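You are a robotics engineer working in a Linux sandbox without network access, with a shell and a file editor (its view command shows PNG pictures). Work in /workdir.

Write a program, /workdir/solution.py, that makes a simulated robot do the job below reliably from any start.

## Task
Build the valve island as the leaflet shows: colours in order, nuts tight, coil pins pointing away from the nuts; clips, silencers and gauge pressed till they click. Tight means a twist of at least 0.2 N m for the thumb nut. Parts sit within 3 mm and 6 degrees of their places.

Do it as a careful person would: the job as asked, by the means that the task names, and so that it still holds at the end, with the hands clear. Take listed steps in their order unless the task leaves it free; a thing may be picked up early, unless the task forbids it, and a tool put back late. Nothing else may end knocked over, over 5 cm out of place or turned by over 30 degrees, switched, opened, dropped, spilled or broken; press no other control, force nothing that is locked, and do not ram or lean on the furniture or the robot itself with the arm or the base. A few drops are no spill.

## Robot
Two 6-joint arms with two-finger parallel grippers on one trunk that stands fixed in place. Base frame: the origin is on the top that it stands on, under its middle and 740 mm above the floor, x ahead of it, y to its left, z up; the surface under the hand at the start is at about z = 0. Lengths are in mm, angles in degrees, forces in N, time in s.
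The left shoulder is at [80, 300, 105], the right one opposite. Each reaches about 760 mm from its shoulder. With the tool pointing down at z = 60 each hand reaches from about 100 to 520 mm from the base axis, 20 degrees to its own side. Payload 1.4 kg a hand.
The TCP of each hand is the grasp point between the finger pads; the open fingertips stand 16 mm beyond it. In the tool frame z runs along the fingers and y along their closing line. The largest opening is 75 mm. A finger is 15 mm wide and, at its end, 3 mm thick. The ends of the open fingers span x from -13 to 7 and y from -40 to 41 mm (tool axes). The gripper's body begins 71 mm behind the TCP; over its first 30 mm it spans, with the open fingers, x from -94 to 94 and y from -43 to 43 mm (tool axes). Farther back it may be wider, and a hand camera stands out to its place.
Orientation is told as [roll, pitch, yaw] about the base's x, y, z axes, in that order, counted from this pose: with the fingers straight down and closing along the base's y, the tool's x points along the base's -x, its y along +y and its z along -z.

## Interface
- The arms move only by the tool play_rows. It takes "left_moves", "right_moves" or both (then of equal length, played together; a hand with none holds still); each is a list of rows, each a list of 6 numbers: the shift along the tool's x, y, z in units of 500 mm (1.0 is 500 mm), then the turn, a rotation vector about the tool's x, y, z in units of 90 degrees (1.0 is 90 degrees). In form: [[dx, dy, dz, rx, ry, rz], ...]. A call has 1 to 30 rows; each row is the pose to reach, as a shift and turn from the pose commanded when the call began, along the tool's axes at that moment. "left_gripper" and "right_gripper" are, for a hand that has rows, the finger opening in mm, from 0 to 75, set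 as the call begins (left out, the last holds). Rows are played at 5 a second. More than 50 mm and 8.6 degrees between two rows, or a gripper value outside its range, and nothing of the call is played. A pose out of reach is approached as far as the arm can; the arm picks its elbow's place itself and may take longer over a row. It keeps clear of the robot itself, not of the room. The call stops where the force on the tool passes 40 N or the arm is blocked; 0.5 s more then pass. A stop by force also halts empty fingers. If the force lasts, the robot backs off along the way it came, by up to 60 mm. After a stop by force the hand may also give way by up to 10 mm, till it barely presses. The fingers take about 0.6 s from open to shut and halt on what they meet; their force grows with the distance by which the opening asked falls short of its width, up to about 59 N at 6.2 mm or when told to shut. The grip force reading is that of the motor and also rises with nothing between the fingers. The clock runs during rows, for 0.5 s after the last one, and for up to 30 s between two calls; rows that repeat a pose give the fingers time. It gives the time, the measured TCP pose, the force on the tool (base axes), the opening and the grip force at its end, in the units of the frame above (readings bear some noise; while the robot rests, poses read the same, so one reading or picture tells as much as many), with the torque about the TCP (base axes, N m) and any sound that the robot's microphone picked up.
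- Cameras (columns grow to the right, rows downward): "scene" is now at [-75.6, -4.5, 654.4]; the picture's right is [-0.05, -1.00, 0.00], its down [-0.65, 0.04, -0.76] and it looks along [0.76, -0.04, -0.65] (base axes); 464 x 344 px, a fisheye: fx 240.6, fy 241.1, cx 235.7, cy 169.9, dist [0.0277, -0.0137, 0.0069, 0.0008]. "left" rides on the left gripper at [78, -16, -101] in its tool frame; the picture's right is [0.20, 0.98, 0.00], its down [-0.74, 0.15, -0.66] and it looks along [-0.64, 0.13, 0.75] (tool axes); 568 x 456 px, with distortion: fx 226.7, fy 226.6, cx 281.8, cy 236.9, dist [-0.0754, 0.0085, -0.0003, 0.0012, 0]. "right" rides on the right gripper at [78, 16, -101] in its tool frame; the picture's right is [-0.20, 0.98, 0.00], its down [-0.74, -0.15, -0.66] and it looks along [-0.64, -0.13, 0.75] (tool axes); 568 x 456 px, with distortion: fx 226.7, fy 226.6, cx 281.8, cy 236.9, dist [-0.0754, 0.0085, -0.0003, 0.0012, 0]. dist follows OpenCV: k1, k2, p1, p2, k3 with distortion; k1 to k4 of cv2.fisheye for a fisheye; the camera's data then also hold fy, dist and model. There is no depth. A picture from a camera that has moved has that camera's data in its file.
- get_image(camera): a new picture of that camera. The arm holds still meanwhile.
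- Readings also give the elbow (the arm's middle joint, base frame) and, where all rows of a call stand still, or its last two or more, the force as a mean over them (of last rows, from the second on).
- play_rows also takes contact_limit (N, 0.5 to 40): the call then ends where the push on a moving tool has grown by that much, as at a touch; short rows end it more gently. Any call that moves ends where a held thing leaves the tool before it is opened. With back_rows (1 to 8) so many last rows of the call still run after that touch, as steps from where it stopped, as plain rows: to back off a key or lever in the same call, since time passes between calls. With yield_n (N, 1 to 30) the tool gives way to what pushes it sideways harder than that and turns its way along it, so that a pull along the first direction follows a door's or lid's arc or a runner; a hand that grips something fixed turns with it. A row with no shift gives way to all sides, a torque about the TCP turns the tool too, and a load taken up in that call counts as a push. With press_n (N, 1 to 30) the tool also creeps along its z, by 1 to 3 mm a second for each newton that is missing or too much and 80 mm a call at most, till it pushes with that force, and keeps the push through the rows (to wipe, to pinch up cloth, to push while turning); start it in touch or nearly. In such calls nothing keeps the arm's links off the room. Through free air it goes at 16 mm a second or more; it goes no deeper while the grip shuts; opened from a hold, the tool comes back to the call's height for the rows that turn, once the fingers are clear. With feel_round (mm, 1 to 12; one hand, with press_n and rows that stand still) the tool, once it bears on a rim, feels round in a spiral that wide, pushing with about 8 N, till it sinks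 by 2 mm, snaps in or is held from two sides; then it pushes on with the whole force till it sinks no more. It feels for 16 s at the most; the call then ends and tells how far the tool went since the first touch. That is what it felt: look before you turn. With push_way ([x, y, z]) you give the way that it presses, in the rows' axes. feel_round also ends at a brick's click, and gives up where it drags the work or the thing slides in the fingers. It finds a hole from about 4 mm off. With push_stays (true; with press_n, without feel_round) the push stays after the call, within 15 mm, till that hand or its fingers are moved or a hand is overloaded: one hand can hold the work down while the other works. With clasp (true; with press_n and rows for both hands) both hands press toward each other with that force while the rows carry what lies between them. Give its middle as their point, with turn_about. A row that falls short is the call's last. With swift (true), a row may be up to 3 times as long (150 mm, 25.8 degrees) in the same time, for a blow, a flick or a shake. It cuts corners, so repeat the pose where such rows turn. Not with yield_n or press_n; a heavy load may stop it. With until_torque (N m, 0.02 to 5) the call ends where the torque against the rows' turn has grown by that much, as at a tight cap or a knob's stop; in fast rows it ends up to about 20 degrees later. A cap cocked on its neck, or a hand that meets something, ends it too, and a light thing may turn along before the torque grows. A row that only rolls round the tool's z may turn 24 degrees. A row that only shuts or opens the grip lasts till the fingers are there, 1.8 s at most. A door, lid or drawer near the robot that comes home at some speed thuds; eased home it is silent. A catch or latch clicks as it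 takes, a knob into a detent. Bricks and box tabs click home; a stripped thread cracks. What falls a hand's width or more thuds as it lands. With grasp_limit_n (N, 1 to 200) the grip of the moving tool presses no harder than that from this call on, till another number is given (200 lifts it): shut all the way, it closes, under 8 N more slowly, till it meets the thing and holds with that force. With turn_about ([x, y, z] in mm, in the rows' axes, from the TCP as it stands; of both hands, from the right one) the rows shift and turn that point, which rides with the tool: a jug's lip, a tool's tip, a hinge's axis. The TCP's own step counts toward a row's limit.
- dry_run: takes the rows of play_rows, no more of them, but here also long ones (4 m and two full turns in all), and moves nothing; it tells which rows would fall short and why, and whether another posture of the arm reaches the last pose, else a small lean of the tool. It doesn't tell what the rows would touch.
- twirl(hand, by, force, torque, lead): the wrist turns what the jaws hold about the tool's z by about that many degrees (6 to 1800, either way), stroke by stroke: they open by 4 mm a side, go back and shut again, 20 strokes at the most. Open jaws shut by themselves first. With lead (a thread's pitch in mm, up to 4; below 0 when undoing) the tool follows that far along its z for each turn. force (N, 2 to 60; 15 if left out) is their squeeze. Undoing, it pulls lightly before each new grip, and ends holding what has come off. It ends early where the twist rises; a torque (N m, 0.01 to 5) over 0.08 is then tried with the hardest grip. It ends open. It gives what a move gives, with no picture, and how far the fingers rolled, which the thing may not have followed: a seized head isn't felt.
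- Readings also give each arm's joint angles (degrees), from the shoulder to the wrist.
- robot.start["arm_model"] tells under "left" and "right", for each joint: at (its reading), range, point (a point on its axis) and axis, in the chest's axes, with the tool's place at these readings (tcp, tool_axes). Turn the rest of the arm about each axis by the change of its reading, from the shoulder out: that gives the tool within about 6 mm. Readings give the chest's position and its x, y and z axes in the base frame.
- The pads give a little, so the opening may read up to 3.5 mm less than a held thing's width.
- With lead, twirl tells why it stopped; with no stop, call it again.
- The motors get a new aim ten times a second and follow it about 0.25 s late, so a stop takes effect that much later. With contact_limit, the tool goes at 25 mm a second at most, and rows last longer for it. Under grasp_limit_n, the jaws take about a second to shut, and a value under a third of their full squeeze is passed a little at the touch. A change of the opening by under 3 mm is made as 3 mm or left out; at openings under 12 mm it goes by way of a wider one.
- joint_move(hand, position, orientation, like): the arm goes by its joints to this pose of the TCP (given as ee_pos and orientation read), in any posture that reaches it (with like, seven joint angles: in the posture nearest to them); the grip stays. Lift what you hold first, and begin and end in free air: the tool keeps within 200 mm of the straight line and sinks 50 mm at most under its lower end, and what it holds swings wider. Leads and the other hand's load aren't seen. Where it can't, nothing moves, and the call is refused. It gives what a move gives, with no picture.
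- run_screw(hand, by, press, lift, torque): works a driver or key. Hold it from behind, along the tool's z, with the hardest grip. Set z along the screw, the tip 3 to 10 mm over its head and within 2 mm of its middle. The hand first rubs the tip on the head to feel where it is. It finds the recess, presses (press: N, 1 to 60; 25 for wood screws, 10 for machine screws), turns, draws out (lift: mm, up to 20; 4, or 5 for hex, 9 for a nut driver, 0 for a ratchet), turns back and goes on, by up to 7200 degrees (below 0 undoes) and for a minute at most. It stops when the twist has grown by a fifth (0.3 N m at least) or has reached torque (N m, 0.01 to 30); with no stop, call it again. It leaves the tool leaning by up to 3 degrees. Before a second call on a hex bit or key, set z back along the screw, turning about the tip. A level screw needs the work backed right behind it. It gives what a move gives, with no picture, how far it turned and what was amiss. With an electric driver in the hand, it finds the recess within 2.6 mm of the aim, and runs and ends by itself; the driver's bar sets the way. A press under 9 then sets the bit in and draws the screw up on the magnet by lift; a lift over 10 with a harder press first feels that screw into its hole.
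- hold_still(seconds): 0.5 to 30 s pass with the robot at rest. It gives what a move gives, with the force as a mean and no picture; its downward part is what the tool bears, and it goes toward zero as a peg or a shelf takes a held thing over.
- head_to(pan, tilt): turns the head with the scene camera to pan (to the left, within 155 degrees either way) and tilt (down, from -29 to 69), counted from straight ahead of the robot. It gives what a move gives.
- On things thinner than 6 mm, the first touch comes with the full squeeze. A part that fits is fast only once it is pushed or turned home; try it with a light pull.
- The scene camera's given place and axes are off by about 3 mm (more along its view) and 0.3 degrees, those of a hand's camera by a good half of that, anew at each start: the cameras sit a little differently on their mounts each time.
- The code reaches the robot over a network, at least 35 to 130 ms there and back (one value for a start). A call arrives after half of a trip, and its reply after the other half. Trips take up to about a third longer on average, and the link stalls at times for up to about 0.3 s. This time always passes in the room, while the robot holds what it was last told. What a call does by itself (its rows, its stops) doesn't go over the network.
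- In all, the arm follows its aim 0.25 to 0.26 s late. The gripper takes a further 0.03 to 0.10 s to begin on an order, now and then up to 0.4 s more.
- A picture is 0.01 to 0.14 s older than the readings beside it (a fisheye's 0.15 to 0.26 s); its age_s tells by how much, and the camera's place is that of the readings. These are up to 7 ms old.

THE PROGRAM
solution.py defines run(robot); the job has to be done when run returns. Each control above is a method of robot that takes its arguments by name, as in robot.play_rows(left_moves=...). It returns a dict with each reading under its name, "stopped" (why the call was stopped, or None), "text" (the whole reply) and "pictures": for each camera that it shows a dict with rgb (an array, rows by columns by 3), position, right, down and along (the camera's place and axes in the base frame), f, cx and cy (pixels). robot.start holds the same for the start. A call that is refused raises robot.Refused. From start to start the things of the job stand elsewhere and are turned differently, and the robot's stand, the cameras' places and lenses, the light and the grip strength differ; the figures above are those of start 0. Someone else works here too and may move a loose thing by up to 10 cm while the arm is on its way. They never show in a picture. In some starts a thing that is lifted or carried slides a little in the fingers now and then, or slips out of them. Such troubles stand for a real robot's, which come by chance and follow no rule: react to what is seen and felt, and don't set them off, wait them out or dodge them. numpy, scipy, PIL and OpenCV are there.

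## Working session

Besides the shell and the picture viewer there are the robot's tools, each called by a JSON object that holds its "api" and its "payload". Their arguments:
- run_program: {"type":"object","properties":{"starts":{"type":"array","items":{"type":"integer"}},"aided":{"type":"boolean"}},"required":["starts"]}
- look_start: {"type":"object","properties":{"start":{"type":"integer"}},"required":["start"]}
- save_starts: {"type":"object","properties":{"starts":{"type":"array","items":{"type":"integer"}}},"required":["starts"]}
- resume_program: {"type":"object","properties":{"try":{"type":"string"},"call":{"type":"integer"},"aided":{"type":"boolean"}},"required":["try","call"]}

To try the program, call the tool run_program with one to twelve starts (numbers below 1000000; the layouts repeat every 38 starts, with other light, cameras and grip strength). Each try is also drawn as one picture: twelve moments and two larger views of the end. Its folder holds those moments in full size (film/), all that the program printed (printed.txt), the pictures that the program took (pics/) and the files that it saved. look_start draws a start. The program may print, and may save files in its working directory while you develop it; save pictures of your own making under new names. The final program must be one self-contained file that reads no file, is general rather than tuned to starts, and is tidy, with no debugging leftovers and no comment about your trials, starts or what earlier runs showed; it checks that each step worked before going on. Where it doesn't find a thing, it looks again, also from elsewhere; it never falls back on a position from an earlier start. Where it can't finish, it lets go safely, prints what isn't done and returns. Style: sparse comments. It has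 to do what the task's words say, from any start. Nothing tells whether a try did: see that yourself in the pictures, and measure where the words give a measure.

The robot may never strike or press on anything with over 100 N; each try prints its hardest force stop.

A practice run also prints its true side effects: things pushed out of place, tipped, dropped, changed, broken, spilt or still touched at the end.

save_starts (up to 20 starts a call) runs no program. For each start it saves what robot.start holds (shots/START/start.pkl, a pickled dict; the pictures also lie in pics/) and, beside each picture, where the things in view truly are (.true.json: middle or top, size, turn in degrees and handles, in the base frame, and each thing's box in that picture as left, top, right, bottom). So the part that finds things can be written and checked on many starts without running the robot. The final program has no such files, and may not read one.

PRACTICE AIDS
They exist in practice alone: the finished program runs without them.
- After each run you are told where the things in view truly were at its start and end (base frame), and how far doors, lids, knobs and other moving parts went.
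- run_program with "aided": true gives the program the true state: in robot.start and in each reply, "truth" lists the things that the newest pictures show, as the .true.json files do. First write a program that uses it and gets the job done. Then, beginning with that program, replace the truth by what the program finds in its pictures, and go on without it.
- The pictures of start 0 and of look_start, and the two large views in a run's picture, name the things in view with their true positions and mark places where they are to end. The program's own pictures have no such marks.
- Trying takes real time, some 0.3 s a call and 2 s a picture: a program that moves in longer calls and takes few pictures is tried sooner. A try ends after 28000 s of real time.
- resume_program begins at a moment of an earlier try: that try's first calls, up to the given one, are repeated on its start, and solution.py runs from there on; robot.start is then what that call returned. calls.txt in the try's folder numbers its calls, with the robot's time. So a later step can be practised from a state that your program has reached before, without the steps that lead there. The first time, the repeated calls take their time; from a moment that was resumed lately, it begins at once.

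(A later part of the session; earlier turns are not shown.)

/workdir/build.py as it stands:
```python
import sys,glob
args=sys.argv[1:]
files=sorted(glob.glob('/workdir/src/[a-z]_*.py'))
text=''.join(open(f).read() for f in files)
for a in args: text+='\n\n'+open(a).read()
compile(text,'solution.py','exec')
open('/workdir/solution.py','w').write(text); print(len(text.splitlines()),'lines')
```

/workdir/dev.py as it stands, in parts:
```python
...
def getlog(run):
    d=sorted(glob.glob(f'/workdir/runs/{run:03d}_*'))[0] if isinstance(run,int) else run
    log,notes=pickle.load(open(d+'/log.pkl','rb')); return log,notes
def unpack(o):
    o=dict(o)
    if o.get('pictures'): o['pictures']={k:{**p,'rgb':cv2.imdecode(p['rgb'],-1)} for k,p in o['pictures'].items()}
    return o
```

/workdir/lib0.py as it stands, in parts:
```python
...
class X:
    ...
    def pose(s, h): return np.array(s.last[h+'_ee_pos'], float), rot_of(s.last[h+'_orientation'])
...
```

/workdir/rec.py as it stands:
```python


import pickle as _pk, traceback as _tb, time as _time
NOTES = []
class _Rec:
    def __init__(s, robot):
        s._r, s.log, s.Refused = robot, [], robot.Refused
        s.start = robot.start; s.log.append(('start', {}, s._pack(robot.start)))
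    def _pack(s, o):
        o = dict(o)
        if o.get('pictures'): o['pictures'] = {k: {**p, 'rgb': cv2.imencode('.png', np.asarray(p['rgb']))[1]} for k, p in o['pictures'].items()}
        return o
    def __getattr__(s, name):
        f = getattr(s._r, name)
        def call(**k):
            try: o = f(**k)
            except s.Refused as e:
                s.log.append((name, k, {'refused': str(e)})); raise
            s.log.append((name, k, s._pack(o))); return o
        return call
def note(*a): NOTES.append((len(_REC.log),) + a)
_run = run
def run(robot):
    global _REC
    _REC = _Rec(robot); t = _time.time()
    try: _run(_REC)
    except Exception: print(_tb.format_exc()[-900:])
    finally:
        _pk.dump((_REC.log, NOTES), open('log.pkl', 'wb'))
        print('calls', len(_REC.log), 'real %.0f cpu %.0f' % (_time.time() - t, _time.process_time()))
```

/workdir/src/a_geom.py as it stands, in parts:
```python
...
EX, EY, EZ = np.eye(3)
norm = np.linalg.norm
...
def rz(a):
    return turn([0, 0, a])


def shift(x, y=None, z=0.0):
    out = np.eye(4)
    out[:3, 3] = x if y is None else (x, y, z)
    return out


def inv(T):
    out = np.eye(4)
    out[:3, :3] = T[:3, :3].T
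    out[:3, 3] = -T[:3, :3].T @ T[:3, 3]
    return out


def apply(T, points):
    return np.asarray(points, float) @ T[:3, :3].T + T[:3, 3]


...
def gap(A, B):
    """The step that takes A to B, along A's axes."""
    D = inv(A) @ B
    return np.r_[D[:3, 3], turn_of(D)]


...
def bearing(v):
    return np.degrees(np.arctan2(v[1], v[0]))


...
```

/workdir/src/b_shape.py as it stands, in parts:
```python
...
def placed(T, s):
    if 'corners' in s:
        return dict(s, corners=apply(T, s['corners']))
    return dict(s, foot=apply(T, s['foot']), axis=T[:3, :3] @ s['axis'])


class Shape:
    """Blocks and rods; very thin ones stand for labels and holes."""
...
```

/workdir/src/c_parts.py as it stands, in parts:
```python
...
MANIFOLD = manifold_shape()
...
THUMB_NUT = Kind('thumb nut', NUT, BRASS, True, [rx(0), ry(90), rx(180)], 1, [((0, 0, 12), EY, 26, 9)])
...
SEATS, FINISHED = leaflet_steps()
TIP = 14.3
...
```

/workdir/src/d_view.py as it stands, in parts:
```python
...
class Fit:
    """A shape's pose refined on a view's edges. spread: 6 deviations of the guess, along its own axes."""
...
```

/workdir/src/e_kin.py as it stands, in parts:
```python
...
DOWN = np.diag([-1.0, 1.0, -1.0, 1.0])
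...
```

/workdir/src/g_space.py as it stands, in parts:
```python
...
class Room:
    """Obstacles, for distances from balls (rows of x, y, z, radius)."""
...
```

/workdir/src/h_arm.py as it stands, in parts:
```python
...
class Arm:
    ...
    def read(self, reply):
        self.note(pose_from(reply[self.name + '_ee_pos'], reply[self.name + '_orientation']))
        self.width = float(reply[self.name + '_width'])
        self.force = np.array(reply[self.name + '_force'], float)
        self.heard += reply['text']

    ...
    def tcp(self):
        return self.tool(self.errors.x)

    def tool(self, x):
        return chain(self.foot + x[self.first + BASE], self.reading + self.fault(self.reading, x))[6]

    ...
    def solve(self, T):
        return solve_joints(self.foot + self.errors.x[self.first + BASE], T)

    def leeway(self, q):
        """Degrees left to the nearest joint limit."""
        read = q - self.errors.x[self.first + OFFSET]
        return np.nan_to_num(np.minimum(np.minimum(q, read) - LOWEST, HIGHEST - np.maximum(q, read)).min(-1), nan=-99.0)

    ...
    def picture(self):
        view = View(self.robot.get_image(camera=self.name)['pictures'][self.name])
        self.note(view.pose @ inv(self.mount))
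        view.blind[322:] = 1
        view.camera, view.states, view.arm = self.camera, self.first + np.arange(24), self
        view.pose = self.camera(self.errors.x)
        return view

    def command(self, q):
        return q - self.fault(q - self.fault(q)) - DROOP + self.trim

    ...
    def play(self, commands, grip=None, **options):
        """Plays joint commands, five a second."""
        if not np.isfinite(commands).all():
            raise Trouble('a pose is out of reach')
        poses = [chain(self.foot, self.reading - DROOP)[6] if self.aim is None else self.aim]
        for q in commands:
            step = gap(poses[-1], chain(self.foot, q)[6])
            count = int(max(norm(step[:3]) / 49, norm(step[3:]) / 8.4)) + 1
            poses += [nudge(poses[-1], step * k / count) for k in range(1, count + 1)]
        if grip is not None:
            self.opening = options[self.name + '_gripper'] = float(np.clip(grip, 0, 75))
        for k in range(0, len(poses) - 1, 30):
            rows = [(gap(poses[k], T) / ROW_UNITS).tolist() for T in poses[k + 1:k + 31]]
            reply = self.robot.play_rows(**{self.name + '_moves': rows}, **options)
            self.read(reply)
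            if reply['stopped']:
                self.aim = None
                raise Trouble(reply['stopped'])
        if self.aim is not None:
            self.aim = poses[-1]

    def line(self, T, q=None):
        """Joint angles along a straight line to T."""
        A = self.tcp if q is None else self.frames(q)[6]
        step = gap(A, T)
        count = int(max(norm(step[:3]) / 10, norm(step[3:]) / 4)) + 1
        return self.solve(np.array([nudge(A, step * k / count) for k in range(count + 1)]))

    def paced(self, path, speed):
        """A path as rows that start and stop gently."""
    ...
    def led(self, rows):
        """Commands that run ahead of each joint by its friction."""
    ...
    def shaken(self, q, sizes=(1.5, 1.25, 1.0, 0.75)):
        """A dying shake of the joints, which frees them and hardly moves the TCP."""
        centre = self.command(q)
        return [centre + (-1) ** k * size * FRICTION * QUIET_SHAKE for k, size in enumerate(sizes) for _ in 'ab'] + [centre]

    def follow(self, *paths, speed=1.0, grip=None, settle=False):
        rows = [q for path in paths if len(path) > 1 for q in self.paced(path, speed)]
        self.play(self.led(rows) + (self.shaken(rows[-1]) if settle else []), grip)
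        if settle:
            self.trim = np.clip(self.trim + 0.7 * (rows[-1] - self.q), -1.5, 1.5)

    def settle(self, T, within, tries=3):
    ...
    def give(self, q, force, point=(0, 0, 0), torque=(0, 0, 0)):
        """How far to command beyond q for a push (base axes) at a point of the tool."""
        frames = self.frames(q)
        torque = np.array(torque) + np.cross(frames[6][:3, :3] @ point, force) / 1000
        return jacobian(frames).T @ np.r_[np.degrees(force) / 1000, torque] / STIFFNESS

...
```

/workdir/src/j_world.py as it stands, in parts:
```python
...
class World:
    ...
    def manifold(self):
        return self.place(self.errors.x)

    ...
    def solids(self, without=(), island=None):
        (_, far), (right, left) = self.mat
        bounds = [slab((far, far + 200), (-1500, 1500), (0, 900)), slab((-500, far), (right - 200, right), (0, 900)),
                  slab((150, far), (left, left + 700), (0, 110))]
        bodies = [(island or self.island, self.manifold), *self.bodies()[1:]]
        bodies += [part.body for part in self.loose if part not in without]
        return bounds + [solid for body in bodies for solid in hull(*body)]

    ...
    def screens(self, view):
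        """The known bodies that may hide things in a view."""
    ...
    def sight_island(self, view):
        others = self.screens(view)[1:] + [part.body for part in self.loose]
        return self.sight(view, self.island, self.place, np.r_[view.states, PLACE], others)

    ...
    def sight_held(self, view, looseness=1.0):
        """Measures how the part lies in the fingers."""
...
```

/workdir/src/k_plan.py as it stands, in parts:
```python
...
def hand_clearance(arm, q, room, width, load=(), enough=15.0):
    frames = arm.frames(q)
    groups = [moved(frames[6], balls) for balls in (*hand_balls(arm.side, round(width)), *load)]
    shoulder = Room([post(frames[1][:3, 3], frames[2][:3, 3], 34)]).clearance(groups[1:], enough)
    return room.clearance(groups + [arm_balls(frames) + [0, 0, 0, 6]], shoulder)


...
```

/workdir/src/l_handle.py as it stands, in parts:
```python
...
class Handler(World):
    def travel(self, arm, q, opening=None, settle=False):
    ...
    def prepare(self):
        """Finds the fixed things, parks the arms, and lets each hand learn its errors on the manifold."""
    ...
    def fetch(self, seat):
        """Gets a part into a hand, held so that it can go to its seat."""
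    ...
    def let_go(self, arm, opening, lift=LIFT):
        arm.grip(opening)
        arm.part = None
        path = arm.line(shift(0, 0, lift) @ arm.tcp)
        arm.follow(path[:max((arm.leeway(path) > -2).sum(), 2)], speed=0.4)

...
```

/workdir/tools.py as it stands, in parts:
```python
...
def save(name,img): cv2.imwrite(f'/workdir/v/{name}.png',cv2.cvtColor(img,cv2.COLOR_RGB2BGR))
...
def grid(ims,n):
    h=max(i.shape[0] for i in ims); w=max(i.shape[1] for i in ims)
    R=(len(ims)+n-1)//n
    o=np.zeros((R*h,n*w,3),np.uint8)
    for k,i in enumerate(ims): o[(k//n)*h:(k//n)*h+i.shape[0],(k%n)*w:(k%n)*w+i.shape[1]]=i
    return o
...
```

View /workdir/v/a.png

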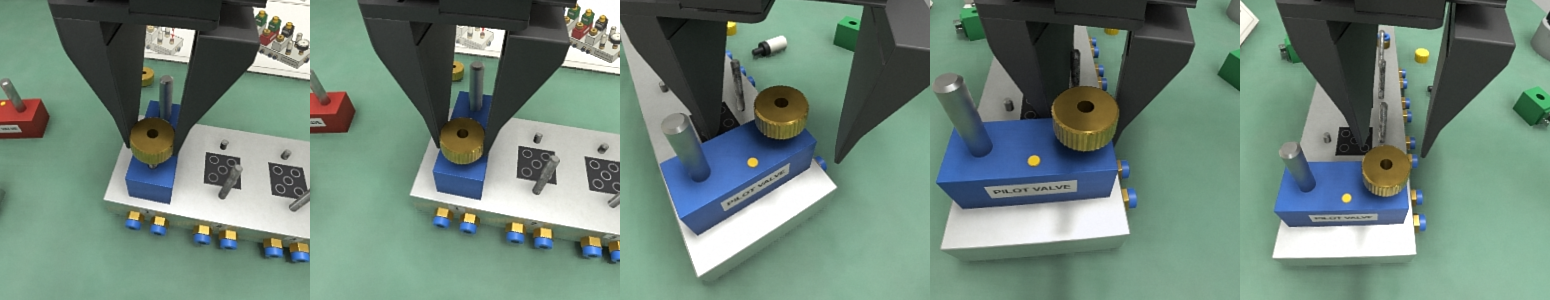

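```bash
cd /workdir && python - <<'E'
import re
p='src/h_arm.py'; s=open(p).read()
s=s.replace("""            count = int(max(norm(step[:3]) / 49, norm(step[3:]) / 8.4)) + 1
""","""            count = int(max(norm(step[:3]) / 49, norm(step[3:]) / 8.4) / (3 if options.get('swift') else 1)) + 1
""")
s=s.replace("""    def follow(self, *paths, speed=1.0, grip=None, settle=False):
        rows = [q for path in paths if len(path) > 1 for q in self.paced(path, speed)]
        self.play(self.led(rows) + (self.shaken(rows[-1]) if settle else []), grip)""","""    def follow(self, *paths, speed=1.0, grip=None, settle=False):
        rows = [q for path in paths if len(path) > 1 for q in self.paced(path, speed)]
        self.play(self.led(rows) + (self.shaken(rows[-1]) if settle else []), grip, swift=speed > 1)""")
open(p,'w').write(s)
E
cat > x3.py <<'E'
def now():
    return next(o['time'] for _,_,o in _REC.log[::-1] if 'time' in o)
def P(*a): print('%.0f'%now(),*[np.round(x,1) if isinstance(x,(float,np.ndarray)) else x for x in a])
def tail(arm):
    t=_REC.log[-1][2]; return ' | '.join(l for l in t.get('text','').splitlines() if not l.startswith(('left','right','chest','head','time')))[:200]
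def tq(arm): return _REC.log[-1][2][arm.name+'_wrist_torque'][2]
class X(Handler):
    def where(s,arm,seat):
        D=inv(s.manifold@seat.pose)@arm.tcp@arm.in_hand
        return np.r_[apply(D,seat.mouth)-seat.mouth,D[0,2]*57.3,D[1,2]*57.3,0 if seat.kind.turned else bearing(D[:3,0])]
    def look(s,arm,seat,tag):
        v=arm.picture(); before=s.where(arm,seat); h0=arm.in_hand; a=s.sight_island(v); b=s.sight_held(v)
        note('look',tag,arm.name,v.pose,s.manifold,arm.tcp,arm.in_hand,seat.name,arm.width)
        P(tag,'%.2f %.2f'%(v.score,v.held.score),s.where(arm,seat),'hand',gap(inv(h0),inv(arm.in_hand))[[0,2,4]])
    def truth(s,seat):
        G=(s.manifold@seat.pose)[:3,3]
        for _,_,o in _REC.log[::-1]:
            if o.get('truth'):
                note('truth',o['truth']); break
    def after(s,arm,seat):
        v=arm.picture(); s.sight_island(v); G=s.manifold@seat.pose
        f=Fit(v,seat.kind.shape,G,[1,1,4,1,1,2],s.screens(v),(8,6,4,3,2,2)); note('after',arm.name,v.pose,s.manifold,seat.name)
        return f.score,gap(G,f.pose)
    def circle(s,arm,seat,target,radius):
        h=s.where(arm,seat)[2]; T=target(h); point=apply(arm.in_hand,seat.mouth)
        rows=[arm.solve(shift(r*np.cos(a),r*np.sin(a))@T) for a,r in zip(np.arange(20)*np.pi/4,radius*np.r_[np.linspace(.3,1,10),[1]*6,.7,.4,.2,0])]
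        g=arm.give(rows[-1],-4*EZ,point)
        arm.play([c+g for c in arm.led(rows)]); P('circle',radius,s.where(arm,seat),arm.force,tail(arm))
    def screw(s,arm,seat):
        room=Room(s.solids(island=MANIFOLD))
        grip=lambda a,h:s.manifold@seat.pose@shift(0,0,h)@rz(a)@shift(0,0,9.5+TIP)@DOWN
        yaws=np.arange(-200,201,4.); ok=arm.leeway(arm.solve(np.array([grip(a,2) for a in yaws])))>5
        a0=bearing((inv(s.manifold)@arm.tcp@DOWN)[:3,0]); k=np.abs(yaws-a0).argmin(); lo=hi=k
        free=lambda k: ok[k] and hand_clearance(arm,arm.solve(grip(yaws[k],2)),room,38)>6
        while free(lo-1): lo-=1
        while free(hi+1): hi+=1
        lo,hi=yaws[lo],yaws[hi]; P('range',lo,a0,hi)
        height=lambda:(inv(s.manifold@seat.pose)@arm.tcp)[2,3]-9.5-TIP
        arc=lambda a,b,h:arm.solve(np.array([grip(x,h) for x in np.linspace(a,b,int(abs(b-a)/4)+2)]))
        h=s.where(arm,seat)[2]; stalls=0
        for n in range(14):
            z0=height(); rows=arm.paced(arc(a0,lo,z0),2 if n else 1); cmds=[c+arm.give(q,-3*EZ) for c,q in zip(arm.led(rows),rows)]
            try: arm.play(cmds,swift=True,until_torque=.4)
            except Trouble as e: stalls+=1; P('stop',e)
            a1=bearing((inv(s.manifold)@arm.tcp@DOWN)[:3,0]); h+=height()-z0
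            P('stroke',a0,a1,'dz',height()-z0,'h',h,'xy',(inv(s.manifold@seat.pose)@arm.tcp)[:2,3],'tq',str(tq(arm)),arm.force,arm.width,tail(arm))
            if stalls:
                if arm.aim is None: arm.grip(0,2); P('rest tq',str(tq(arm)))
                q=arm.q
                for t in (.2,.4,.6,.8,1.,1.3,1.6,2):
                    arm.play([arm.command(q+arm.give(q,0*EZ,torque=(0,0,-t)))]*3); P('twist',str(t),'yaw',bearing((inv(s.manifold)@arm.tcp@DOWN)[:3,0]),'tq',str(tq(arm)),tail(arm))
                    if arm.aim is None: break
                arm.play([arm.command(arm.q)]*2); return
            arm.grip(38,2); arm.part=None
            arm.follow(arc(a1,hi,h+1),speed=2,settle=True); 
            sc,g=s.after(arm,seat); h=g[2] if sc>.6 else h; s.truth(seat)
            off=gap(grip(hi,h),arm.tcp); P('back %.2f'%sc,g[:3],'off',off[:3])
            arm.settle(grip(hi,h),1.2,2); arm.play([arm.command(arm.q)]*3,0,grasp_limit_n=25); a0=hi
    def mount(s,seat,st):
        arm=st.arm; spin=rz(bearing((inv(s.manifold@seat.pose)@st.part_pose)[:3,0])*seat.kind.turned)
        target=lambda h:shift(0,0,h)@s.manifold@seat.pose@spin@inv(arm.in_hand)
        s.travel(arm,arm.solve(target(seat.travel+8)),settle=True)
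        for k in range(2):
            s.look(arm,seat,'hover'); w=s.where(arm,seat)
            if k and norm(w[:2])<1: break
            arm.settle(target(seat.travel+4),.6,1)
        deep=max(seat.travel-9,-2)
        arm.follow(arm.line(target(deep)),speed=.15,settle=False); P('down',s.where(arm,seat),arm.force,tail(arm))
        q=arm.solve(target(deep))
        if s.where(arm,seat)[2]>seat.travel-2.5:
            arm.play(arm.shaken(q,(1.5,1.5,1.25,1,.75))); P('shake',s.where(arm,seat),arm.force,tail(arm))
        s.look(arm,seat,'entry')
        for r in (2,3.5):
            if s.where(arm,seat)[2]>seat.travel-2.5:
                s.circle(arm,seat,target,r); s.look(arm,seat,'circled')
        if seat.kind is THUMB_NUT:
            s.screw(arm,seat); arm.play([arm.command(arm.q)],38,grasp_limit_n=200)
        else:
            if seat.travel>20: arm.follow(arm.line(target(0)),speed=.2,settle=True); arm.trim*=0; P('seat',s.where(arm,seat),arm.force,tail(arm))
            for f in (4,8,12,16,20,25,30) if seat.travel<20 else (4,):
                q=arm.solve(target(max(s.where(arm,seat)[2],0)))
                g=arm.give(q,-f*EZ,apply(arm.in_hand,(0,0,0))); arm.play(arm.shaken(q+g,(1,.75))); note('press',arm.name,q,g,arm.q); P('press',f,s.where(arm,seat),arm.force,tail(arm))
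                if 'click' in tail(arm): break
            arm.play([arm.command(arm.q)]*2); s.look(arm,seat,'home')
        s.let_go(arm,st.opening,45)
        sc,g=s.after(arm,seat); P('after %.2f'%sc,g)
        s.island=Shape(s.island.solids+[placed(seat.pose,x) for x in seat.kind.shape.solids])
def run(robot):
    W=X(robot); W.prepare(); P('loose',len(W.loose))
    for k in PLANNED:
        seat=SEATS[k]
        try:
            st=W.fetch(seat); P('==',seat.name,st.arm.name,'lean',round(np.degrees(np.arcsin(st.tool[2,0]))),'w',st.arm.width); W.mount(seat,st)
        except (Trouble,Unfinished,robot.Refused) as e:
            P('TROUBLE',e,_tb.format_exc().splitlines()[-7::2])
            for a in W.arms:
                if a.part is not None: W.let_go(a,60,50)
PLANNED=[0,4,8,12,16,18]
E
python build.py x3.py rec.py
```

```text
1911 lines
```

{"api": "run_program", "payload": {"starts": [4,7], "aided": true}}

```text
start 4: the program ran to its end; ended at 625 s after 288 calls; force stops 0; side effects: none; picture: runs/010_start4/film.png
truly, at the start (base frame, mm): blue pilot valve middle [461.0, 167.0, 35.0], turned -147.0 degrees; black valve coil middle [122.0, -171.0, 15.0], turned -141.0 degrees; silver pilot valve middle [277.0, 446.0, 35.0], turned -79.0 degrees; green valve coil middle [440.0, 51.0, 15.0], turned 19.0 degrees; red pilot valve middle [371.0, 450.0, 35.0], turned -76.0 degrees; green valve coil middle [135.0, 163.0, 15.0], turned 112.0 degrees; silver pilot valve middle [139.0, 540.0, 35.0], turned -29.0 degrees; black valve coil middle [234.0, -81.0, 15.0], turned -180.0 degrees; thumb nut middle [477.0, 320.0, 9.0], turned 153.0 degrees; coil clip middle [171.0, -24.0, 7.0], turned 51.0 degrees; thumb nut middle [372.0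, 663.0, 9.0], turned -72.0 degrees; coil clip middle [499.0, -264.0, 7.0], turned 8.0 degrees; thumb nut middle [384.0, 566.0, 9.0], turned -80.0 degrees; thumb nut middle [430.0, 431.0, 9.0], turned -90.0 degrees; coil clip middle [234.0, -144.0, 7.0], turned 105.0 degrees; plug-in silencer middle [241.0, 124.0, 9.0], turned -91.0 degrees
truly, at the end (base frame, mm): blue pilot valve middle [351.0, 270.0, 67.0], turned 13.0 degrees; black valve coil middle [122.0, -171.0, 15.0], turned -141.0 degrees; silver pilot valve middle [277.0, 446.0, 35.0], turned -79.0 degrees; green valve coil middle [473.0, 55.0, 15.0], turned 4.0 degrees; red pilot valve middle [371.0, 450.0, 35.0], turned -76.0 degrees; green valve coil middle [135.0, 163.0, 15.0], turned 112.0 degrees; silver pilot valve middle [139.0, 540.0, 35.0], turned -29.0 degrees; black valve coil middle [317.0, 467.0, 14.0], turned -64.0 degrees; thumb nut middle [477.0, 320.0, 9.0], turned 153.0 degrees; coil clip middle [349.0, 276.0, 69.0], turned 126.0 degrees; thumb nut middle [372.0, 663.0, 9.0], turned -72.0 degrees; thumb nut middle [384.0, 566.0, 9.0], turned -80.0 degrees; coil clip middle [262.0, 49.0, 7.0], turned 60.0 degrees; thumb nut middle [327.0, 265.0, 72.0], turned 94.0 degrees; coil clip middle [234.0, -144.0, 7.0], turned 105.0 degrees; plug-in silencer middle [369.0, 62.0, 59.0], turned -125.0 degrees
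 ] 
480 press 16 [-18.6   2.5 -33.7   5.9  -0.5   0. ] [ 2.4 -0.8  3.8] 
481 press 20 [-18.4   2.7 -34.2   6.   -0.5   0. ] [ 3.2 -0.9  7.4] 
483 press 25 [-18.9   2.6 -34.9   5.8  -0.6   0. ] [ 0.9  0.5 11. ] 
485 press 30 [-18.8   2.  -35.8   5.9  -0.3   0. ] [ 0.3 -0.1 15.3] 
486 home 0.14 0.92 [-19.1   2.1 -34.8   5.2  -0.2   0. ] hand [-0.7  0.2 -0.1]
489 after 0.12 [ 0.  -0.2  0.2  0.   0.1 -0. ]
552 == silencer in port 1 right lean -65 w 15.8
561 hover 0.23 0.71 [-4.2  4.3 12.1  0.2 -0.3  0. ] hand [ 0.6 -0.3  1. ]
564 hover 0.26 0.70 [-0.8  1.2 11.7 -0.1  0.2  0. ] hand [ 0.5 -1.   0.5]
568 down [ 1.1  0.6  9.6 -0.6 -0.2  0. ] [-0.8  2.4  6.4] 
568 entry 0.24 0.72 [ 1.2  0.7  9.8 -1.1 -0.6  0. ] hand [ 0.1 -0.3  0.6]
571 press 4 [ 0.3  0.6  7.3 -0.2  0.3  0. ] [2.6 3.1 0.9] 
573 press 8 [ 0.5 -1.   0.   0.1  0.6  0. ] [1.8 3.6 2.6] 
575 TROUBLE stopped in row 6 (right hand): the arm was blocked; the commanded pose is now the measured one ['                                                                                                                        ~~~~~~~^^^^^^^^^', "    g=arm.give(q,-f*EZ,apply(arm.in_hand,(0,0,0))); arm.play(arm.shaken(q+g,(1,.75))); note('press',arm.name,q,g,arm.q); P('press',f,s.where(arm,seat),arm.force,tail(arm))", '  File "solution.py", line 907, in play', '<run_path>.Trouble: stopped in row 6 (right hand): the arm was blocked; the commanded pose is now the measured one']
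597 == gauge in port 3 right lean -20 w 40.7
603 hover 0.13 0.65 [-0.9 -2.4 21.3  0.4  1.1  0. ] hand [ 1.3 -0.2 -0.9]
605 hover 0.16 0.66 [-2.2 -2.7 10.5  0.6  0.9  0. ] hand [-0.3  0.4 -0.1]
610 down [ 1.6  1.2  5.8 -0.2 -0.3  0. ] [7.6 8.5 2.1] stops so far: 1
610 entry 0.17 0.65 [ 1.1  0.9  5.5 -0.3 -0.4  0. ] hand [-0.1  0.1  0.1]
612 press 4 [-3.4 -3.6  2.8  0.6  0.8  0. ] [1.  1.8 0.9] stops so far: 1
613 press 8 [-11.8 -13.  -15.4   3.    3.5   0. ] [2.3 1.5 1.2] stops so far: 1
615 press 12 [-18.1 -20.9 -28.1   4.3   5.5   0. ] [-0.5 -1.1 -0.4] stops so far: 1
616 press 16 [-21.  -25.1 -35.5   5.4   6.8   0. ] [3.1 4.6 3.9] stops so far: 1
618 press 20 [-21.2 -25.7 -36.1   5.4   7.    0. ] [-0.3  1.3  6.5] stops so far: 1
620 press 25 [-21.5 -26.5 -36.6   5.4   7.1   0. ] [-1.6 -0.8 10.8] stops so far: 1
621 press 30 [-22.5 -27.7 -37.1   5.5   7.5   0. ] [ 0.2  0.8 16.2] stops so far: 1
622 home 0.11 0.70 [-22.2 -24.8 -35.2   5.3   6.6   0. ] hand [ 0.2 -0.3  0.1]
625 after 0.15 [-0.3  0.1  1.8  0.1 -0.1 -0. ]
calls 289 real 1213 cpu 109

start 7: the program ran to its end; ended at 676 s after 298 calls; force stops 0; side effects: none; picture: runs/010_start7/film.png
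truly, at the start (base frame, mm): blue pilot valve middle [340.0, 233.0, 35.0], turned 74.0 degrees; black valve coil middle [373.0, -426.0, 15.0], turned -34.0 degrees; silver pilot valve middle [463.0, 62.0, 35.0], turned 176.0 degrees; green valve coil middle [155.0, -319.0, 15.0], turned -107.0 degrees; red pilot valve middle [169.0, 105.0, 35.0], turned 135.0 degrees; green valve coil middle [459.0, -52.0, 15.0], turned 148.0 degrees; silver pilot valve middle [623.0, 309.0, 35.0], turned 27.0 degrees; black valve coil middle [212.0, -58.0, 15.0], turned -61.0 degrees; thumb nut middle [240.0, 306.0, 9.0], turned 21.0 degrees; coil clip middle [263.0, -81.0, 7.0], turned 80.0 degrees; thumb nut middle [326.0, 156.0, 9.0], turned -80.0 degrees; coil clip middle [309.0, -473.0, 7.0], turned -140.0 degrees; thumb nut middle [291.0, 424.0, 9.0], turned 104.0 degrees; thumb nut middle [433.0, 296.0, 9.0], turned 136.0 degrees; coil clip middle [391.0, -483.0, 7.0], turned 16.0 degrees; plug-in silencer middle [214.0, -123.0, 9.0], turned -155.0 degrees
truly, at the end (base frame, mm): blue pilot valve middle [349.0, 75.0, 67.0], turned 0.0 degrees; black valve coil middle [373.0, -426.0, 15.0], turned -34.0 degrees; silver pilot valve middle [463.0, 62.0, 35.0], turned 176.0 degrees; green valve coil middle [155.0, -319.0, 15.0], turned -107.0 degrees; red pilot valve middle [169.0, 105.0, 35.0], turned 135.0 degrees; green valve coil middle [459.0, -52.0, 15.0], turned 148.0 degrees; silver pilot valve middle [623.0, 309.0, 35.0], turned 27.0 degrees; black valve coil middle [378.0, 75.0, 77.0], turned 0.0 degrees; thumb nut middle [215.0, 365.0, 9.0], turned 18.0 degrees; coil clip middle [371.0, 75.0, 99.0], turned 51.0 degrees; thumb nut middle [326.0, 156.0,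 9.0], turned -80.0 degrees; coil clip middle [309.0, -473.0, 7.0], turned -140.0 degrees; thumb nut middle [325.0, 75.0, 71.0], turned 51.0 degrees; coil clip middle [261.0, -191.0, 7.0], turned 148.0 degrees; thumb nut middle [433.0, 296.0, 9.0], turned 136.0 degrees; coil clip middle [391.0, -483.0, 7.0], turned 16.0 degrees
1 -1.1  4.2] 
494 entry 0.82 0.91 [ 2.7 -1.1 -0.2  0.  -0.3  0. ] hand [ 0.9 -1.3 -0.8]
496 press 4 [ 2.5 -0.3 -1.6 -0.3 -0.2  0. ] [ 2.5 -2.7  4.2] 
498 press 8 [ 2.1 -0.4 -2.3  0.  -0.1  0. ] [ 2.1 -1.9  7.6] 
500 press 12 [ 1.5 -1.1 -2.8 -0.3  0.1  0. ] [0.1 0.4 9.5] 
501 press 16 [ 1.1 -1.  -3.4 -0.2 -0.   0. ] [ 0.9 -0.2 13.8] 
503 press 20 [ 1.  -0.2 -4.8  0.1 -0.2  0. ] [ 0.7  0.6 15.8] heard: snap
504 press 25 [-0.6  0.5 -6.6  0.5 -0.4  0. ] [ 0.4  0.1 21.8] 
506 press 30 [-2.   1.2 -9.7  0.8 -0.7  0. ] [ 0.2  0.  25.4] 
508 home 0.82 0.92 [ 2.7 -1.  -2.7 -0.9  0.5  0. ] hand [-0.2  0.   0.3]
511 after 0.81 [ 0.5  0.1 -0.5 -0.1 -0.3 -0. ]
582 == silencer in port 1 right lean -65 w 15.6
590 hover 0.68 0.74 [-9.4  0.   8.9  2.3  1.4  0. ] hand [-0.8  1.5 -0.5]
593 hover 0.71 0.73 [-8.8 -0.3 10.1  2.4  0.5  0. ] hand [ 0.2 -0.3 -0.1]
598 down [-7.7 -1.1  0.6  2.  -0.1  0. ] [-6.5 -3.4  8.9] 
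598 entry 0.71 0.74 [-9.5  0.4  1.3  2.2  0.   0. ] hand [ 0.1 -0.1 -0.2]
600 press 4 [-9.7  1.5  0.7  1.9 -0.4  0. ] [-6.7 -5.   8.1] 
601 press 8 [-10.    1.   -0.2   2.   -0.5   0. ] [-3.8 -2.9 10.7] 
603 press 12 [-10.7   0.7  -3.    2.   -0.5   0. ] [-8.2 -2.8 14.4] 
605 press 16 [-12.2  -0.3  -5.7   2.8  -0.1   0. ] [-6.2 -2.1 17.9] 
606 press 20 [-13.9  -1.7  -7.9   3.7  -0.    0. ] [-4.7 -1.4 22.5] 
608 press 25 [-15.6  -0.9  -9.5   3.5  -0.1   0. ] [-6.5 -4.1 25.9] 
610 press 30 [-16.   -2.2 -10.3   4.2   0.3   0. ] [-0.4 -0.9 29.2] 
612 home 0.73 0.70 [-8.8 -1.5  1.1  1.3  0.4  0. ] hand [-0.   0.2 -0.4]
615 after 0.26 [-1.2  1.   0.8 -0.2 -0.1 -0. ]
642 == gauge in port 3 right lean -10 w 40.4
650 hover 0.75 0.89 [-0.1  3.9 21.9  0.  -0.2  0. ] hand [ 0.9  1.1 -0.7]
653 hover 0.73 0.88 [ 0.7  2.5 16.7 -0.3 -0.   0. ] hand [-0.1  0.1 -0.2]
658 down [ 0.8 -0.1  3.  -0.3 -0.2  0. ] [-0.3  0.3  2.9] 
658 entry 0.73 0.90 [ 0.1 -0.   3.6 -0.5  0.   0. ] hand [-0.  -0.   0.1]
661 press 4 [ 0.  -0.   1.9 -0.   0.1  0. ] [0.5 0.8 2. ] 
662 press 8 [-0.2 -0.3  1.4  0.1  0.2  0. ] [-1.8  0.1  5.3] 
664 press 12 [-0.2 -0.5  1.   0.2 -0.   0. ] [ 1.4  2.1 10.8] 
666 press 16 [-0.5 -0.3  0.4 -0.2 -0.1  0. ] [-0.6  0.3 13.4] 
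667 press 20 [-0.1 -1.  -0.7  0.2  0.1  0. ] [ 0.9  1.1 16.9] heard: snap
669 press 25 [-1.5 -0.8 -2.   0.5  0.3  0. ] [ 0.8 -0.3 23. ] 
671 press 30 [-2.7 -1.9 -4.1  0.9  0.4  0. ] [ 3.   0.6 27.5] 
672 home 0.72 0.92 [ 0.1 -0.1  0.6  0.1 -0.8  0. ] hand [ 0.1  0.1 -0.7]
676 after 0.91 [ 0.1 -0.5  0.5 -0.1  0.1  0. ]
calls 299 real 1303 cpu 106
```

```bash
cd /workdir; cut -c1-200 runs/010_start4/printed.txt | head -85
```

```text
104 loose 21
164 == blue valve on station 1 left lean -10 w 31.7
173 hover 0.89 0.87 [-1.7  0.5 51.8  0.   0.   0.3] hand [-0.1  0.9  0.2]
176 hover 0.88 0.89 [-0.4  0.  46.8  0.4 -0.  -0. ] hand [ 0.2 -0.2  0.1]
177 down [ 0.3  0.2 34.3  0.   0.  -0. ] [ 5.  -0.4  1.9] 
177 entry 0.88 0.89 [-0.   0.  34.2  0.1  0.1 -0. ] hand [ 0.  -0.1 -0.2]
181 seat [ 0.4  0.3  0.2 -0.3 -0.  -0. ] [-0.7  0.7 -2.1] 
183 press 4 [ 0.   0.8 -0.5  0.  -0.1 -0. ] [1.3 0.9 3.8] 
184 home 0.86 0.88 [ 0.2  0.1  0.  -0.2 -0.2  0.1] hand [-0.   0.2 -0. ]
187 after 0.93 [-0.   0.1 -0.   0.2  0.1 -0. ]
205 == thumb nut on station 1 left lean 0 w 24.5
210 hover 0.90 0.84 [-1.9 -0.2 22.   0.5  0.2  0. ] hand [-0.2  1.3 -0.4]
212 hover 0.89 0.86 [-0.6  0.1 17.2  0.4 -0.1  0. ] hand [ 0.1 -0.1 -0.3]
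214 down [-0.7  0.3 13.1 -0.2  0.2  0. ] [ 6.8 -1.5 12.1] 
217 shake [-0.8 -0.3 13.  -0.8  0.4  0. ] [-2.7  1.2  2.2] 
217 entry 0.89 0.87 [-1.4  0.  13.6 -0.4  0.4  0. ] hand [ 0.1 -0.1 -0.5]
222 circle 2 [-1.2  2.1 14.   0.  -0.7  0. ] [ 8.8 -2.4  6.6] 
222 circled 0.90 0.87 [-1.6  0.7 13.9 -0.  -0.6  0. ] hand [-0.1  0.1  0. ]
227 circle 3.5 [ 0.5 -1.8  8.4  0.1  0.3  0. ] [7.9 0.3 0.9] 
227 circled 0.89 0.86 [ 0.5 -0.   8.4  0.1 -0.   0. ] hand [ 0.  -0.  -0.1]
227 range -124.0 0.0 116.0
232 stroke 0.0 -123.4 dz -4.0 h 4.4 xy [-2.5 -1. ] tq 0.12 [ 6.  -3.2  0.8] 24.5 
239 back 0.84 [-0.4  0.8  4.1] off [-0.2 -0.1 -2.1]
247 stroke 116.0 -122.6 dz -1.5 h 2.7 xy [-1.   1.5] tq 0.12 [ 5.6 -3.5  3.1] 24.8 
254 back 0.83 [-0.4  0.8  3.5] off [ 0.2  0.9 -0. ]
261 stroke 116.0 -122.2 dz -1.4 h 2.1 xy [-1.3  1.2] tq 0.09 [ 7.  -2.4  3.3] 24.8 
268 back 0.84 [-0.5  0.8  2.9] off [-0.4  0.3 -0.2]
275 stroke 116.0 -122.2 dz -1.1 h 1.8 xy [-1.7  0.8] tq 0.13 [ 5.9 -2.5  3.2] 25.2 
282 back 0.83 [-0.6  0.8  2.5] off [ 0.6 -1.4 -1.2]
291 stroke 116.0 -122.4 dz -1.5 h 1.0 xy [-1.3  1.5] tq 0.11 [ 5.2 -2.1  2.6] 24.8 
298 back 0.82 [-0.6  0.7  1.7] off [-0.4 -0.1 -0. ]
305 stroke 116.0 -122.5 dz -1.6 h 0.1 xy [-1.6  1.2] tq 0.12 [ 6.2 -3.4  3.1] 24.8 
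312 back 0.80 [-0.6  0.7  1.3] off [-0.  -0.7 -0.3]
318 stroke 116.0 -122.3 dz -1.1 h 0.2 xy [-1.6  1. ] tq 0.12 [ 6.4 -2.2  3.6] 25.2 
326 back 0.86 [-0.7  0.8  0.1] off [ 0.6  0.6 -1.4]
335 stroke 116.0 -122.6 dz -1.0 h -0.9 xy [-1.6  1.8] tq 0.12 [ 5.8 -3.9  2.9] 24.8 
342 back 0.84 [-0.6  0.8 -0.2] off [ 0.2  0.3 -0.4]
348 stroke 116.0 -122.7 dz -0.8 h -1.1 xy [-1.4  2.2] tq 0.1 [ 5.4 -4.   3.1] 25.2 
356 back 0.17 [ 0.1 -0.3 -1.6] off [ 0.7  0.  -1.6]
361 TROUBLE stopped in row 3 (left hand): the held thing left the tool; the commanded pose is now the measured one ['    ~~~~~~~^^^^^^^^^^', '    arm.settle(grip(hi,h),1.2,2); arm.play([arm.command(ar
407 == black coil on station 1 left lean -5 w 28.1
417 hover 0.12 0.78 [-12.4  15.6  48.3   4.1  -3.3  -0.1] hand [ 0.2 -0.1 -0.4]
420 hover 0.09 0.78 [-13.3   5.   48.5   2.5  -1.3  -0.1] hand [-0.2  0.4  0.2]
424 down [-18.6   0.3  36.1   3.9  -0.2  -0.1] [7.9 1.3 5. ] 
427 shake [-18.2   1.4  35.9   3.4  -0.2  -0.1] [-1.7 -0.5 -1.9] 
427 entry 0.09 0.84 [-18.    1.2  35.8   3.3  -0.    0.1] hand [ 0.1 -0.2  0.1]
431 seat [-18.5   1.7  30.9   0.8  -0.2  -0.1] [-1.7  0.4 14.1] 
432 press 4 [-18.2   5.4  37.2   4.   -0.6   0.8] [-2.5 -0.3 -2.1] 
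433 home 0.11 0.80 [-29.9   7.9  47.3   2.   -0.5   1.3] hand [-0.6  0.8  4.6]
436 after 0.20 [ 0.   0.1  0.2 -0.1  0.  -0.1]
460 == clip on station 1 left lean -10 w 19.1
466 hover 0.13 0.87 [-2.7 15.   5.3 -2.  -2.4  0. ] hand [-3.1 -1.1  1. ]
469 hover 0.12 0.95 [-11.3   5.   -1.6   1.8  -1.    0. ] hand [-0.1 -0.1  0.3]
473 down [-8.8  1.1 -7.8  1.9 -0.1  0. ] [-3.4 -0.3  1.3] 
473 entry 0.13 0.91 [-8.9  1.1 -8.5  2.  -0.2  0. ] hand [ 0.2 -0.3 -0.1]
475 press 4 [-16.9   1.6 -19.8   4.2  -0.4   0. ] [ 0.   1.2 -0.4] 
476 press 8 [-17.7   1.5 -26.5   5.1  -0.5   0. ] [2.9 0.3 1.7] 
478 press 12 [-18.5   2.2 -31.3   5.4  -0.5   0. ] [-1.9  0.7  0. ] 
480 press 16 [-18.6   2.5 -33.7   5.9  -0.5   0. ] [ 2.4 -0.8  3.8] 
481 press 20 [-18.4   2.7 -34.2   6.   -0.5   0. ] [ 3.2 -0.9  7.4] 
483 press 25 [-18.9   2.6 -34.9   5.8  -0.6   0. ] [ 0.9  0.5 11. ] 
485 press 30 [-18.8   2.  -35.8   5.9  -0.3   0. ] [ 0.3 -0.1 15.3] 
486 home 0.14 0.92 [-19.1   2.1 -34.8   5.2  -0.2   0. ] hand [-0.7  0.2 -0.1]
489 after 0.12 [ 0.  -0.2  0.2  0.   0.1 -0. ]
552 == silencer in port 1 right lean -65 w 15.8
561 hover 0.23 0.71 [-4.2  4.3 12.1  0.2 -0.3  0. ] hand [ 0.6 -0.3  1. ]
564 hover 0.26 0.70 [-0.8  1.2 11.7 -0.1  0.2  0. ] hand [ 0.5 -1.   0.5]
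568 down [ 1.1  0.6  9.6 -0.6 -0.2  0. ] [-0.8  2.4  6.4] 
568 entry 0.24 0.72 [ 1.2  0.7  9.8 -1.1 -0.6  0. ] hand [ 0.1 -0.3  0.6]
571 press 4 [ 0.3  0.6  7.3 -0.2  0.3  0. ] [2.6 3.1 0.9] 
573 press 8 [ 0.5 -1.   0.   0.1  0.6  0. ] [1.8 3.6 2.6] 
575 TROUBLE stopped in row 6 (right hand): the arm was blocked; the commanded pose is now the measured one ['                                                                                           
597 == gauge in port 3 right lean -20 w 40.7
603 hover 0.13 0.65 [-0.9 -2.4 21.3  0.4  1.1  0. ] hand [ 1.3 -0.2 -0.9]
605 hover 0.16 0.66 [-2.2 -2.7 10.5  0.6  0.9  0. ] hand [-0.3  0.4 -0.1]
610 down [ 1.6  1.2  5.8 -0.2 -0.3  0. ] [7.6 8.5 2.1] stops so far: 1
610 entry 0.17 0.65 [ 1.1  0.9  5.5 -0.3 -0.4  0. ] hand [-0.1  0.1  0.1]
612 press 4 [-3.4 -3.6  2.8  0.6  0.8  0. ] [1.  1.8 0.9] stops so far: 1
613 press 8 [-11.8 -13.  -15.4   3.    3.5   0. ] [2.3 1.5 1.2] stops so far: 1
615 press 12 [-18.1 -20.9 -28.1   4.3   5.5   0. ] [-0.5 -1.1 -0.4] stops so far: 1
616 press 16 [-21.  -25.1 -35.5   5.4   6.8   0. ] [3.1 4.6 3.9] stops so far: 1
618 press 20 [-21.2 -25.7 -36.1   5.4   7.    0. ] [-0.3  1.3  6.5] stops so far: 1
620 press 25 [-21.5 -26.5 -36.6   5.4   7.1   0. ] [-1.6 -0.8 10.8] stops so far: 1
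621 press 30 [-22.5 -27.7 -37.1   5.5   7.5   0. ] [ 0.2  0.8 16.2] stops so far: 1
622 home 0.11 0.70 [-22.2 -24.8 -35.2   5.3   6.6   0. ] hand [ 0.2 -0.3  0.1]
```

```bash
cd /workdir && cut -c1-200 runs/010_start7/printed.txt | head -68
```

```text
106 loose 22
130 == blue valve on station 1 left lean -10 w 31.8
136 hover 0.85 0.83 [-1.3  1.1 51.5  0.4 -0.1 -0.1] hand [ 0.4  0.9 -0.3]
139 hover 0.86 0.81 [-1.1  0.8 46.4  0.5 -0.2 -0. ] hand [-0.3  0.3 -0.1]
143 down [ 0.2 -1.3 36.2 -0.   0.2  0.1] [ 5.7 -2.6  1.7] 
143 entry 0.85 0.85 [ 1.7 -0.3 35.6 -0.5 -0.   0. ] hand [ 0.6 -0.5  0.4]
147 seat [ 1.  -0.6  1.4 -0.  -0.  -0.1] [ 2.4 -1.4 -1. ] 
149 press 4 [ 0.6  0.4 -1.5  0.3 -0.3 -0. ] [ 0.1 -0.1  0.8] 
150 home 0.81 0.85 [ 1.1 -0.1 -0.6  0.3 -0.3  0.2] hand [ 0.1 -0.  -0.2]
153 after 0.89 [ 0.9 -0.  -0.7  0.1 -0.2  0.3]
179 == thumb nut on station 1 left lean 0 w 24.6
184 hover 0.85 0.81 [-2.5 -0.  20.8  2.8 -0.4  0. ] hand [ 0.8  0.6 -2.4]
187 hover 0.85 0.81 [-0.5  1.5 17.8  1.4 -0.2  0. ] hand [ 0.1  0.1 -1. ]
191 down [-0.7  0.2 12.6 -0.   0.2  0. ] [ 6.6 -5.5 10.6] 
194 shake [-1.1 -0.3 12.7 -0.3  0.7  0. ] [ 0.1 -0.3  1.6] 
194 entry 0.84 0.81 [-2.  -1.  13.1  1.1  0.9  0. ] hand [ 0.1 -0.  -1.4]
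199 circle 2 [-0.7  0.5 13.1 -0.1 -0.1  0. ] [ 1.8 -2.4  3.1] 
199 circled 0.84 0.82 [-1.7 -0.5 13.1  0.2  0.1  0. ] hand [-0.1  0.2 -0.1]
204 circle 3.5 [ 1.  -0.3  5.1  0.2 -0.5  0. ] [ 0.4 -0.3 -2.8] 
204 circled 0.84 0.87 [ 0.6  0.3  4.9  3.3 -0.4  0. ] hand [ 0.2  0.1 -3.1]
204 range -156.0 -0.0 76.0
211 stroke -0.0 -155.1 dz -0.4 h 4.5 xy [ 0.1 -0.1] tq 0.14 [ 5.2 -7.3  5.8] 24.6 
218 back 0.79 [0.3 0.9 3.6] off [-1.1 -0.1 -2.9]
230 stroke 76.0 -154.4 dz -0.8 h 2.8 xy [1.8 1. ] tq 0.09 [ 2.7 -5.9  4.7] 25.0 
238 back 0.79 [0.3 0.9 3. ] off [-0.1 -1.1 -0.9]
250 stroke 76.0 -154.2 dz -1.4 h 1.6 xy [1.5 1.1] tq 0.13 [ 3.3 -5.1  5.4] 25.2 
257 back 0.76 [0.2 0.8 2.6] off [-0.5 -1.5 -0.8]
267 stroke 76.0 -154.6 dz -1.2 h 1.4 xy [1.2 1. ] tq 0.11 [ 4.1 -4.9  4. ] 25.2 
274 back 0.78 [0.2 0.9 1.8] off [0.1 1.1 0.8]
284 stroke 76.0 -154.1 dz -0.5 h 1.3 xy [2.5 1.9] tq 0.14 [ 3.7 -5.6  3.9] 25.2 
291 back 0.79 [0.2 0.7 1.6] off [ 0.1 -1.2 -0.6]
303 stroke 76.0 -154.4 dz -0.5 h 1.1 xy [1.5 1.3] tq 0.1 [ 5.4 -5.8  4.4] 25.2 
310 back 0.72 [0.2 0.8 0.6] off [-0.5 -0.6 -3.1]
322 stroke 76.0 -154.3 dz -1.3 h -0.6 xy [1.8 1.6] tq 0.12 [ 4.5 -5.9  5. ] 25.2 
329 back 0.76 [0.2 0.8 0.2] off [0.8 1.5 0.6]
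339 stroke 76.0 -154.4 dz -1.0 h -0.8 xy [2.8 2.2] tq 0.11 [ 2.6 -5.9  3.7] 25.2 
346 back 0.73 [ 0.1  0.9 -0.8] off [-0.8 -1.  -1.7]
357 stroke 76.0 -154.0 dz -0.8 h -1.6 xy [2.6 2. ] tq 0.09 [ 4.3 -5.1  4.1] 25.2 
364 back 0.77 [ 0.2  0.7 -0.6] off [ 0.9  0.1 -0. ]
370 stroke 76.0 -153.4 dz -1.6 h -2.2 xy [-0.   0.7] tq 0.19 [ 4.1 -5.8  5.7] 25.2 
378 back 0.76 [ 0.2  0.6 -1.1] off [-0.9 -0.3  0.8]
390 stroke 76.0 -154.1 dz -3.2 h -4.3 xy [0.6 1.3] tq 0.23 [ 3.4 -6.7  3.5] 25.2 
398 back 0.78 [ 0.1  0.6 -1.1] off [-0.7  1.3  3.4]
407 stop stopped in row 5 (left hand): the torque grew by the amount asked; the commanded pose is now the measured one
407 stroke 76.0 34.8 dz -1.1 h -2.2 xy [2.7 1.9] tq -0.14 [ 2.8 -2.1  1.3] 25.0 stopped in row 5 (left hand): the torque grew by the amount asked; the commanded pose is now the measured one
408 rest tq -0.13
409 twist 0.2 yaw 34.9 tq 0.07 
414 after 0.85 [ 1.   0.3 -1.3 -0.   0.2  0. ]
441 == black coil on station 1 left lean -10 w 27.6
446 hover 0.86 0.72 [-2.8 -1.2 43.   1.4 -0.3 -0.3] hand [-0.3  0.9 -0.7]
449 hover 0.86 0.74 [-1.8  0.6 40.3  0.3 -0.4 -0. ] hand [ 0.1 -0.1  0.1]
453 down [ 1.7  0.2 31.7 -0.5 -0.2 -0.2] [ 1.  -0.8  3.2] 
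453 entry 0.87 0.74 [ 1.6  0.3 32.4 -0.6 -0.2 -0.1] hand [ 0.1 -0.1 -0. ]
457 seat [ 2.2  0.5  0.7 -0.3 -0.2 -0.2] [-0.8  1.  -2. ] 
459 press 4 [ 1.5  0.7 -1.5  0.  -0.4 -0.2] [ 2.9 -1.7  4.3] 
460 home 0.84 0.62 [ 1.7  0.4 -1.  -0.3 -0.3 -0.1] hand [-0.1  0.2  0.2]
464 after 0.84 [ 2.   0.2 -2.  -0.1  0.3 -0.8]
485 == clip on station 1 left lean -15 w 18.6
489 hover 0.81 0.75 [-3.4  0.  15.7  0.9 -0.8  0. ] hand [-0.2  1.  -0.5]
492 hover 0.82 0.78 [ 0.4  0.1 10.2 -0.5 -0.1  0. ] hand [-0.1  0.1  0.6]
494 down [ 2.2  0.   0.4 -0.4  0.2  0. ] [ 0.1 -1.1  4.2] 
494 entry 0.82 0.91 [ 2.7 -1.1 -0.2  0.  -0.3  0. ] hand [ 0.9 -1.3 -0.8]
496 press 4 [ 2.5 -0.3 -1.6 -0.3 -0.2  0. ] [ 2.5 -2.7  4.2] 
498 press 8 [ 2.1 -0.4 -2.3  0.  -0.1  0. ] [ 2.1 -1.9  7.6] 
500 press 12 [ 1.5 -1.1 -2.8 -0.3  0.1  0. ] [0.1 0.4 9.5] 
501 press 16 [ 1.1 -1.  -3.4 -0.2 -0.   0. ] [ 0.9 -0.2 13.8] 
503 press 20 [ 1.  -0.2 -4.8  0.1 -0.2  0. ] [ 0.7  0.6 15.8] heard: snap
504 press 25 [-0.6  0.5 -6.6  0.5 -0.4  0. ] [ 0.4  0.1 21.8] 
```

```bash
cd /workdir && cat > an23.py <<'E'
from dev import *
for run in ('runs/010_start4','runs/010_start7'):
    log,notes=getlog(run)
    for n in notes:
        if n[1]=='truth':
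            t=[(np.round(x.get('middle'),1),x.get('turn')) for x in n[2] if ('nut' in x['name'] or 'blue' in x['name']) and x['middle'][2]>30]
            print(n[0],t)
    print(n[2][0] if n[1]=='truth' else '')
log,notes=getlog('runs/010_start4')
k=[n[0] for n in notes if n[1]=='truth'][-1]
for i in range(k-8,k+3):
    name,a,o=log[i]
    print(i,name,{x:(len(y) if isinstance(y,list) else y) for x,y in a.items()},o.get('time'),o.get('left_ee_pos'),o.get('left_orientation'),o.get('left_width'),o.get('left_force'),o.get('left_wrist_torque'))
pics=[i for i in range(k) if log[i][0]=='get_image'][-3:]
save('a',grid([unpack(log[i][2])['pictures']['left']['rgb'][::-1,::-1][100:400,130:440].copy() for i in pics],3))
E
python an23.py
```

```text
Traceback (most recent call last):
  File "/workdir/an23.py", line 6, in <module>
    t=[(np.round(x.get('middle'),1),x.get('turn')) for x in n[2] if ('nut' in x['name'] or 'blue' in x['name']) and x['middle'][2]>30]
                                                                                                                    ~^^^^^^^^^^
KeyError: 'middle'
```

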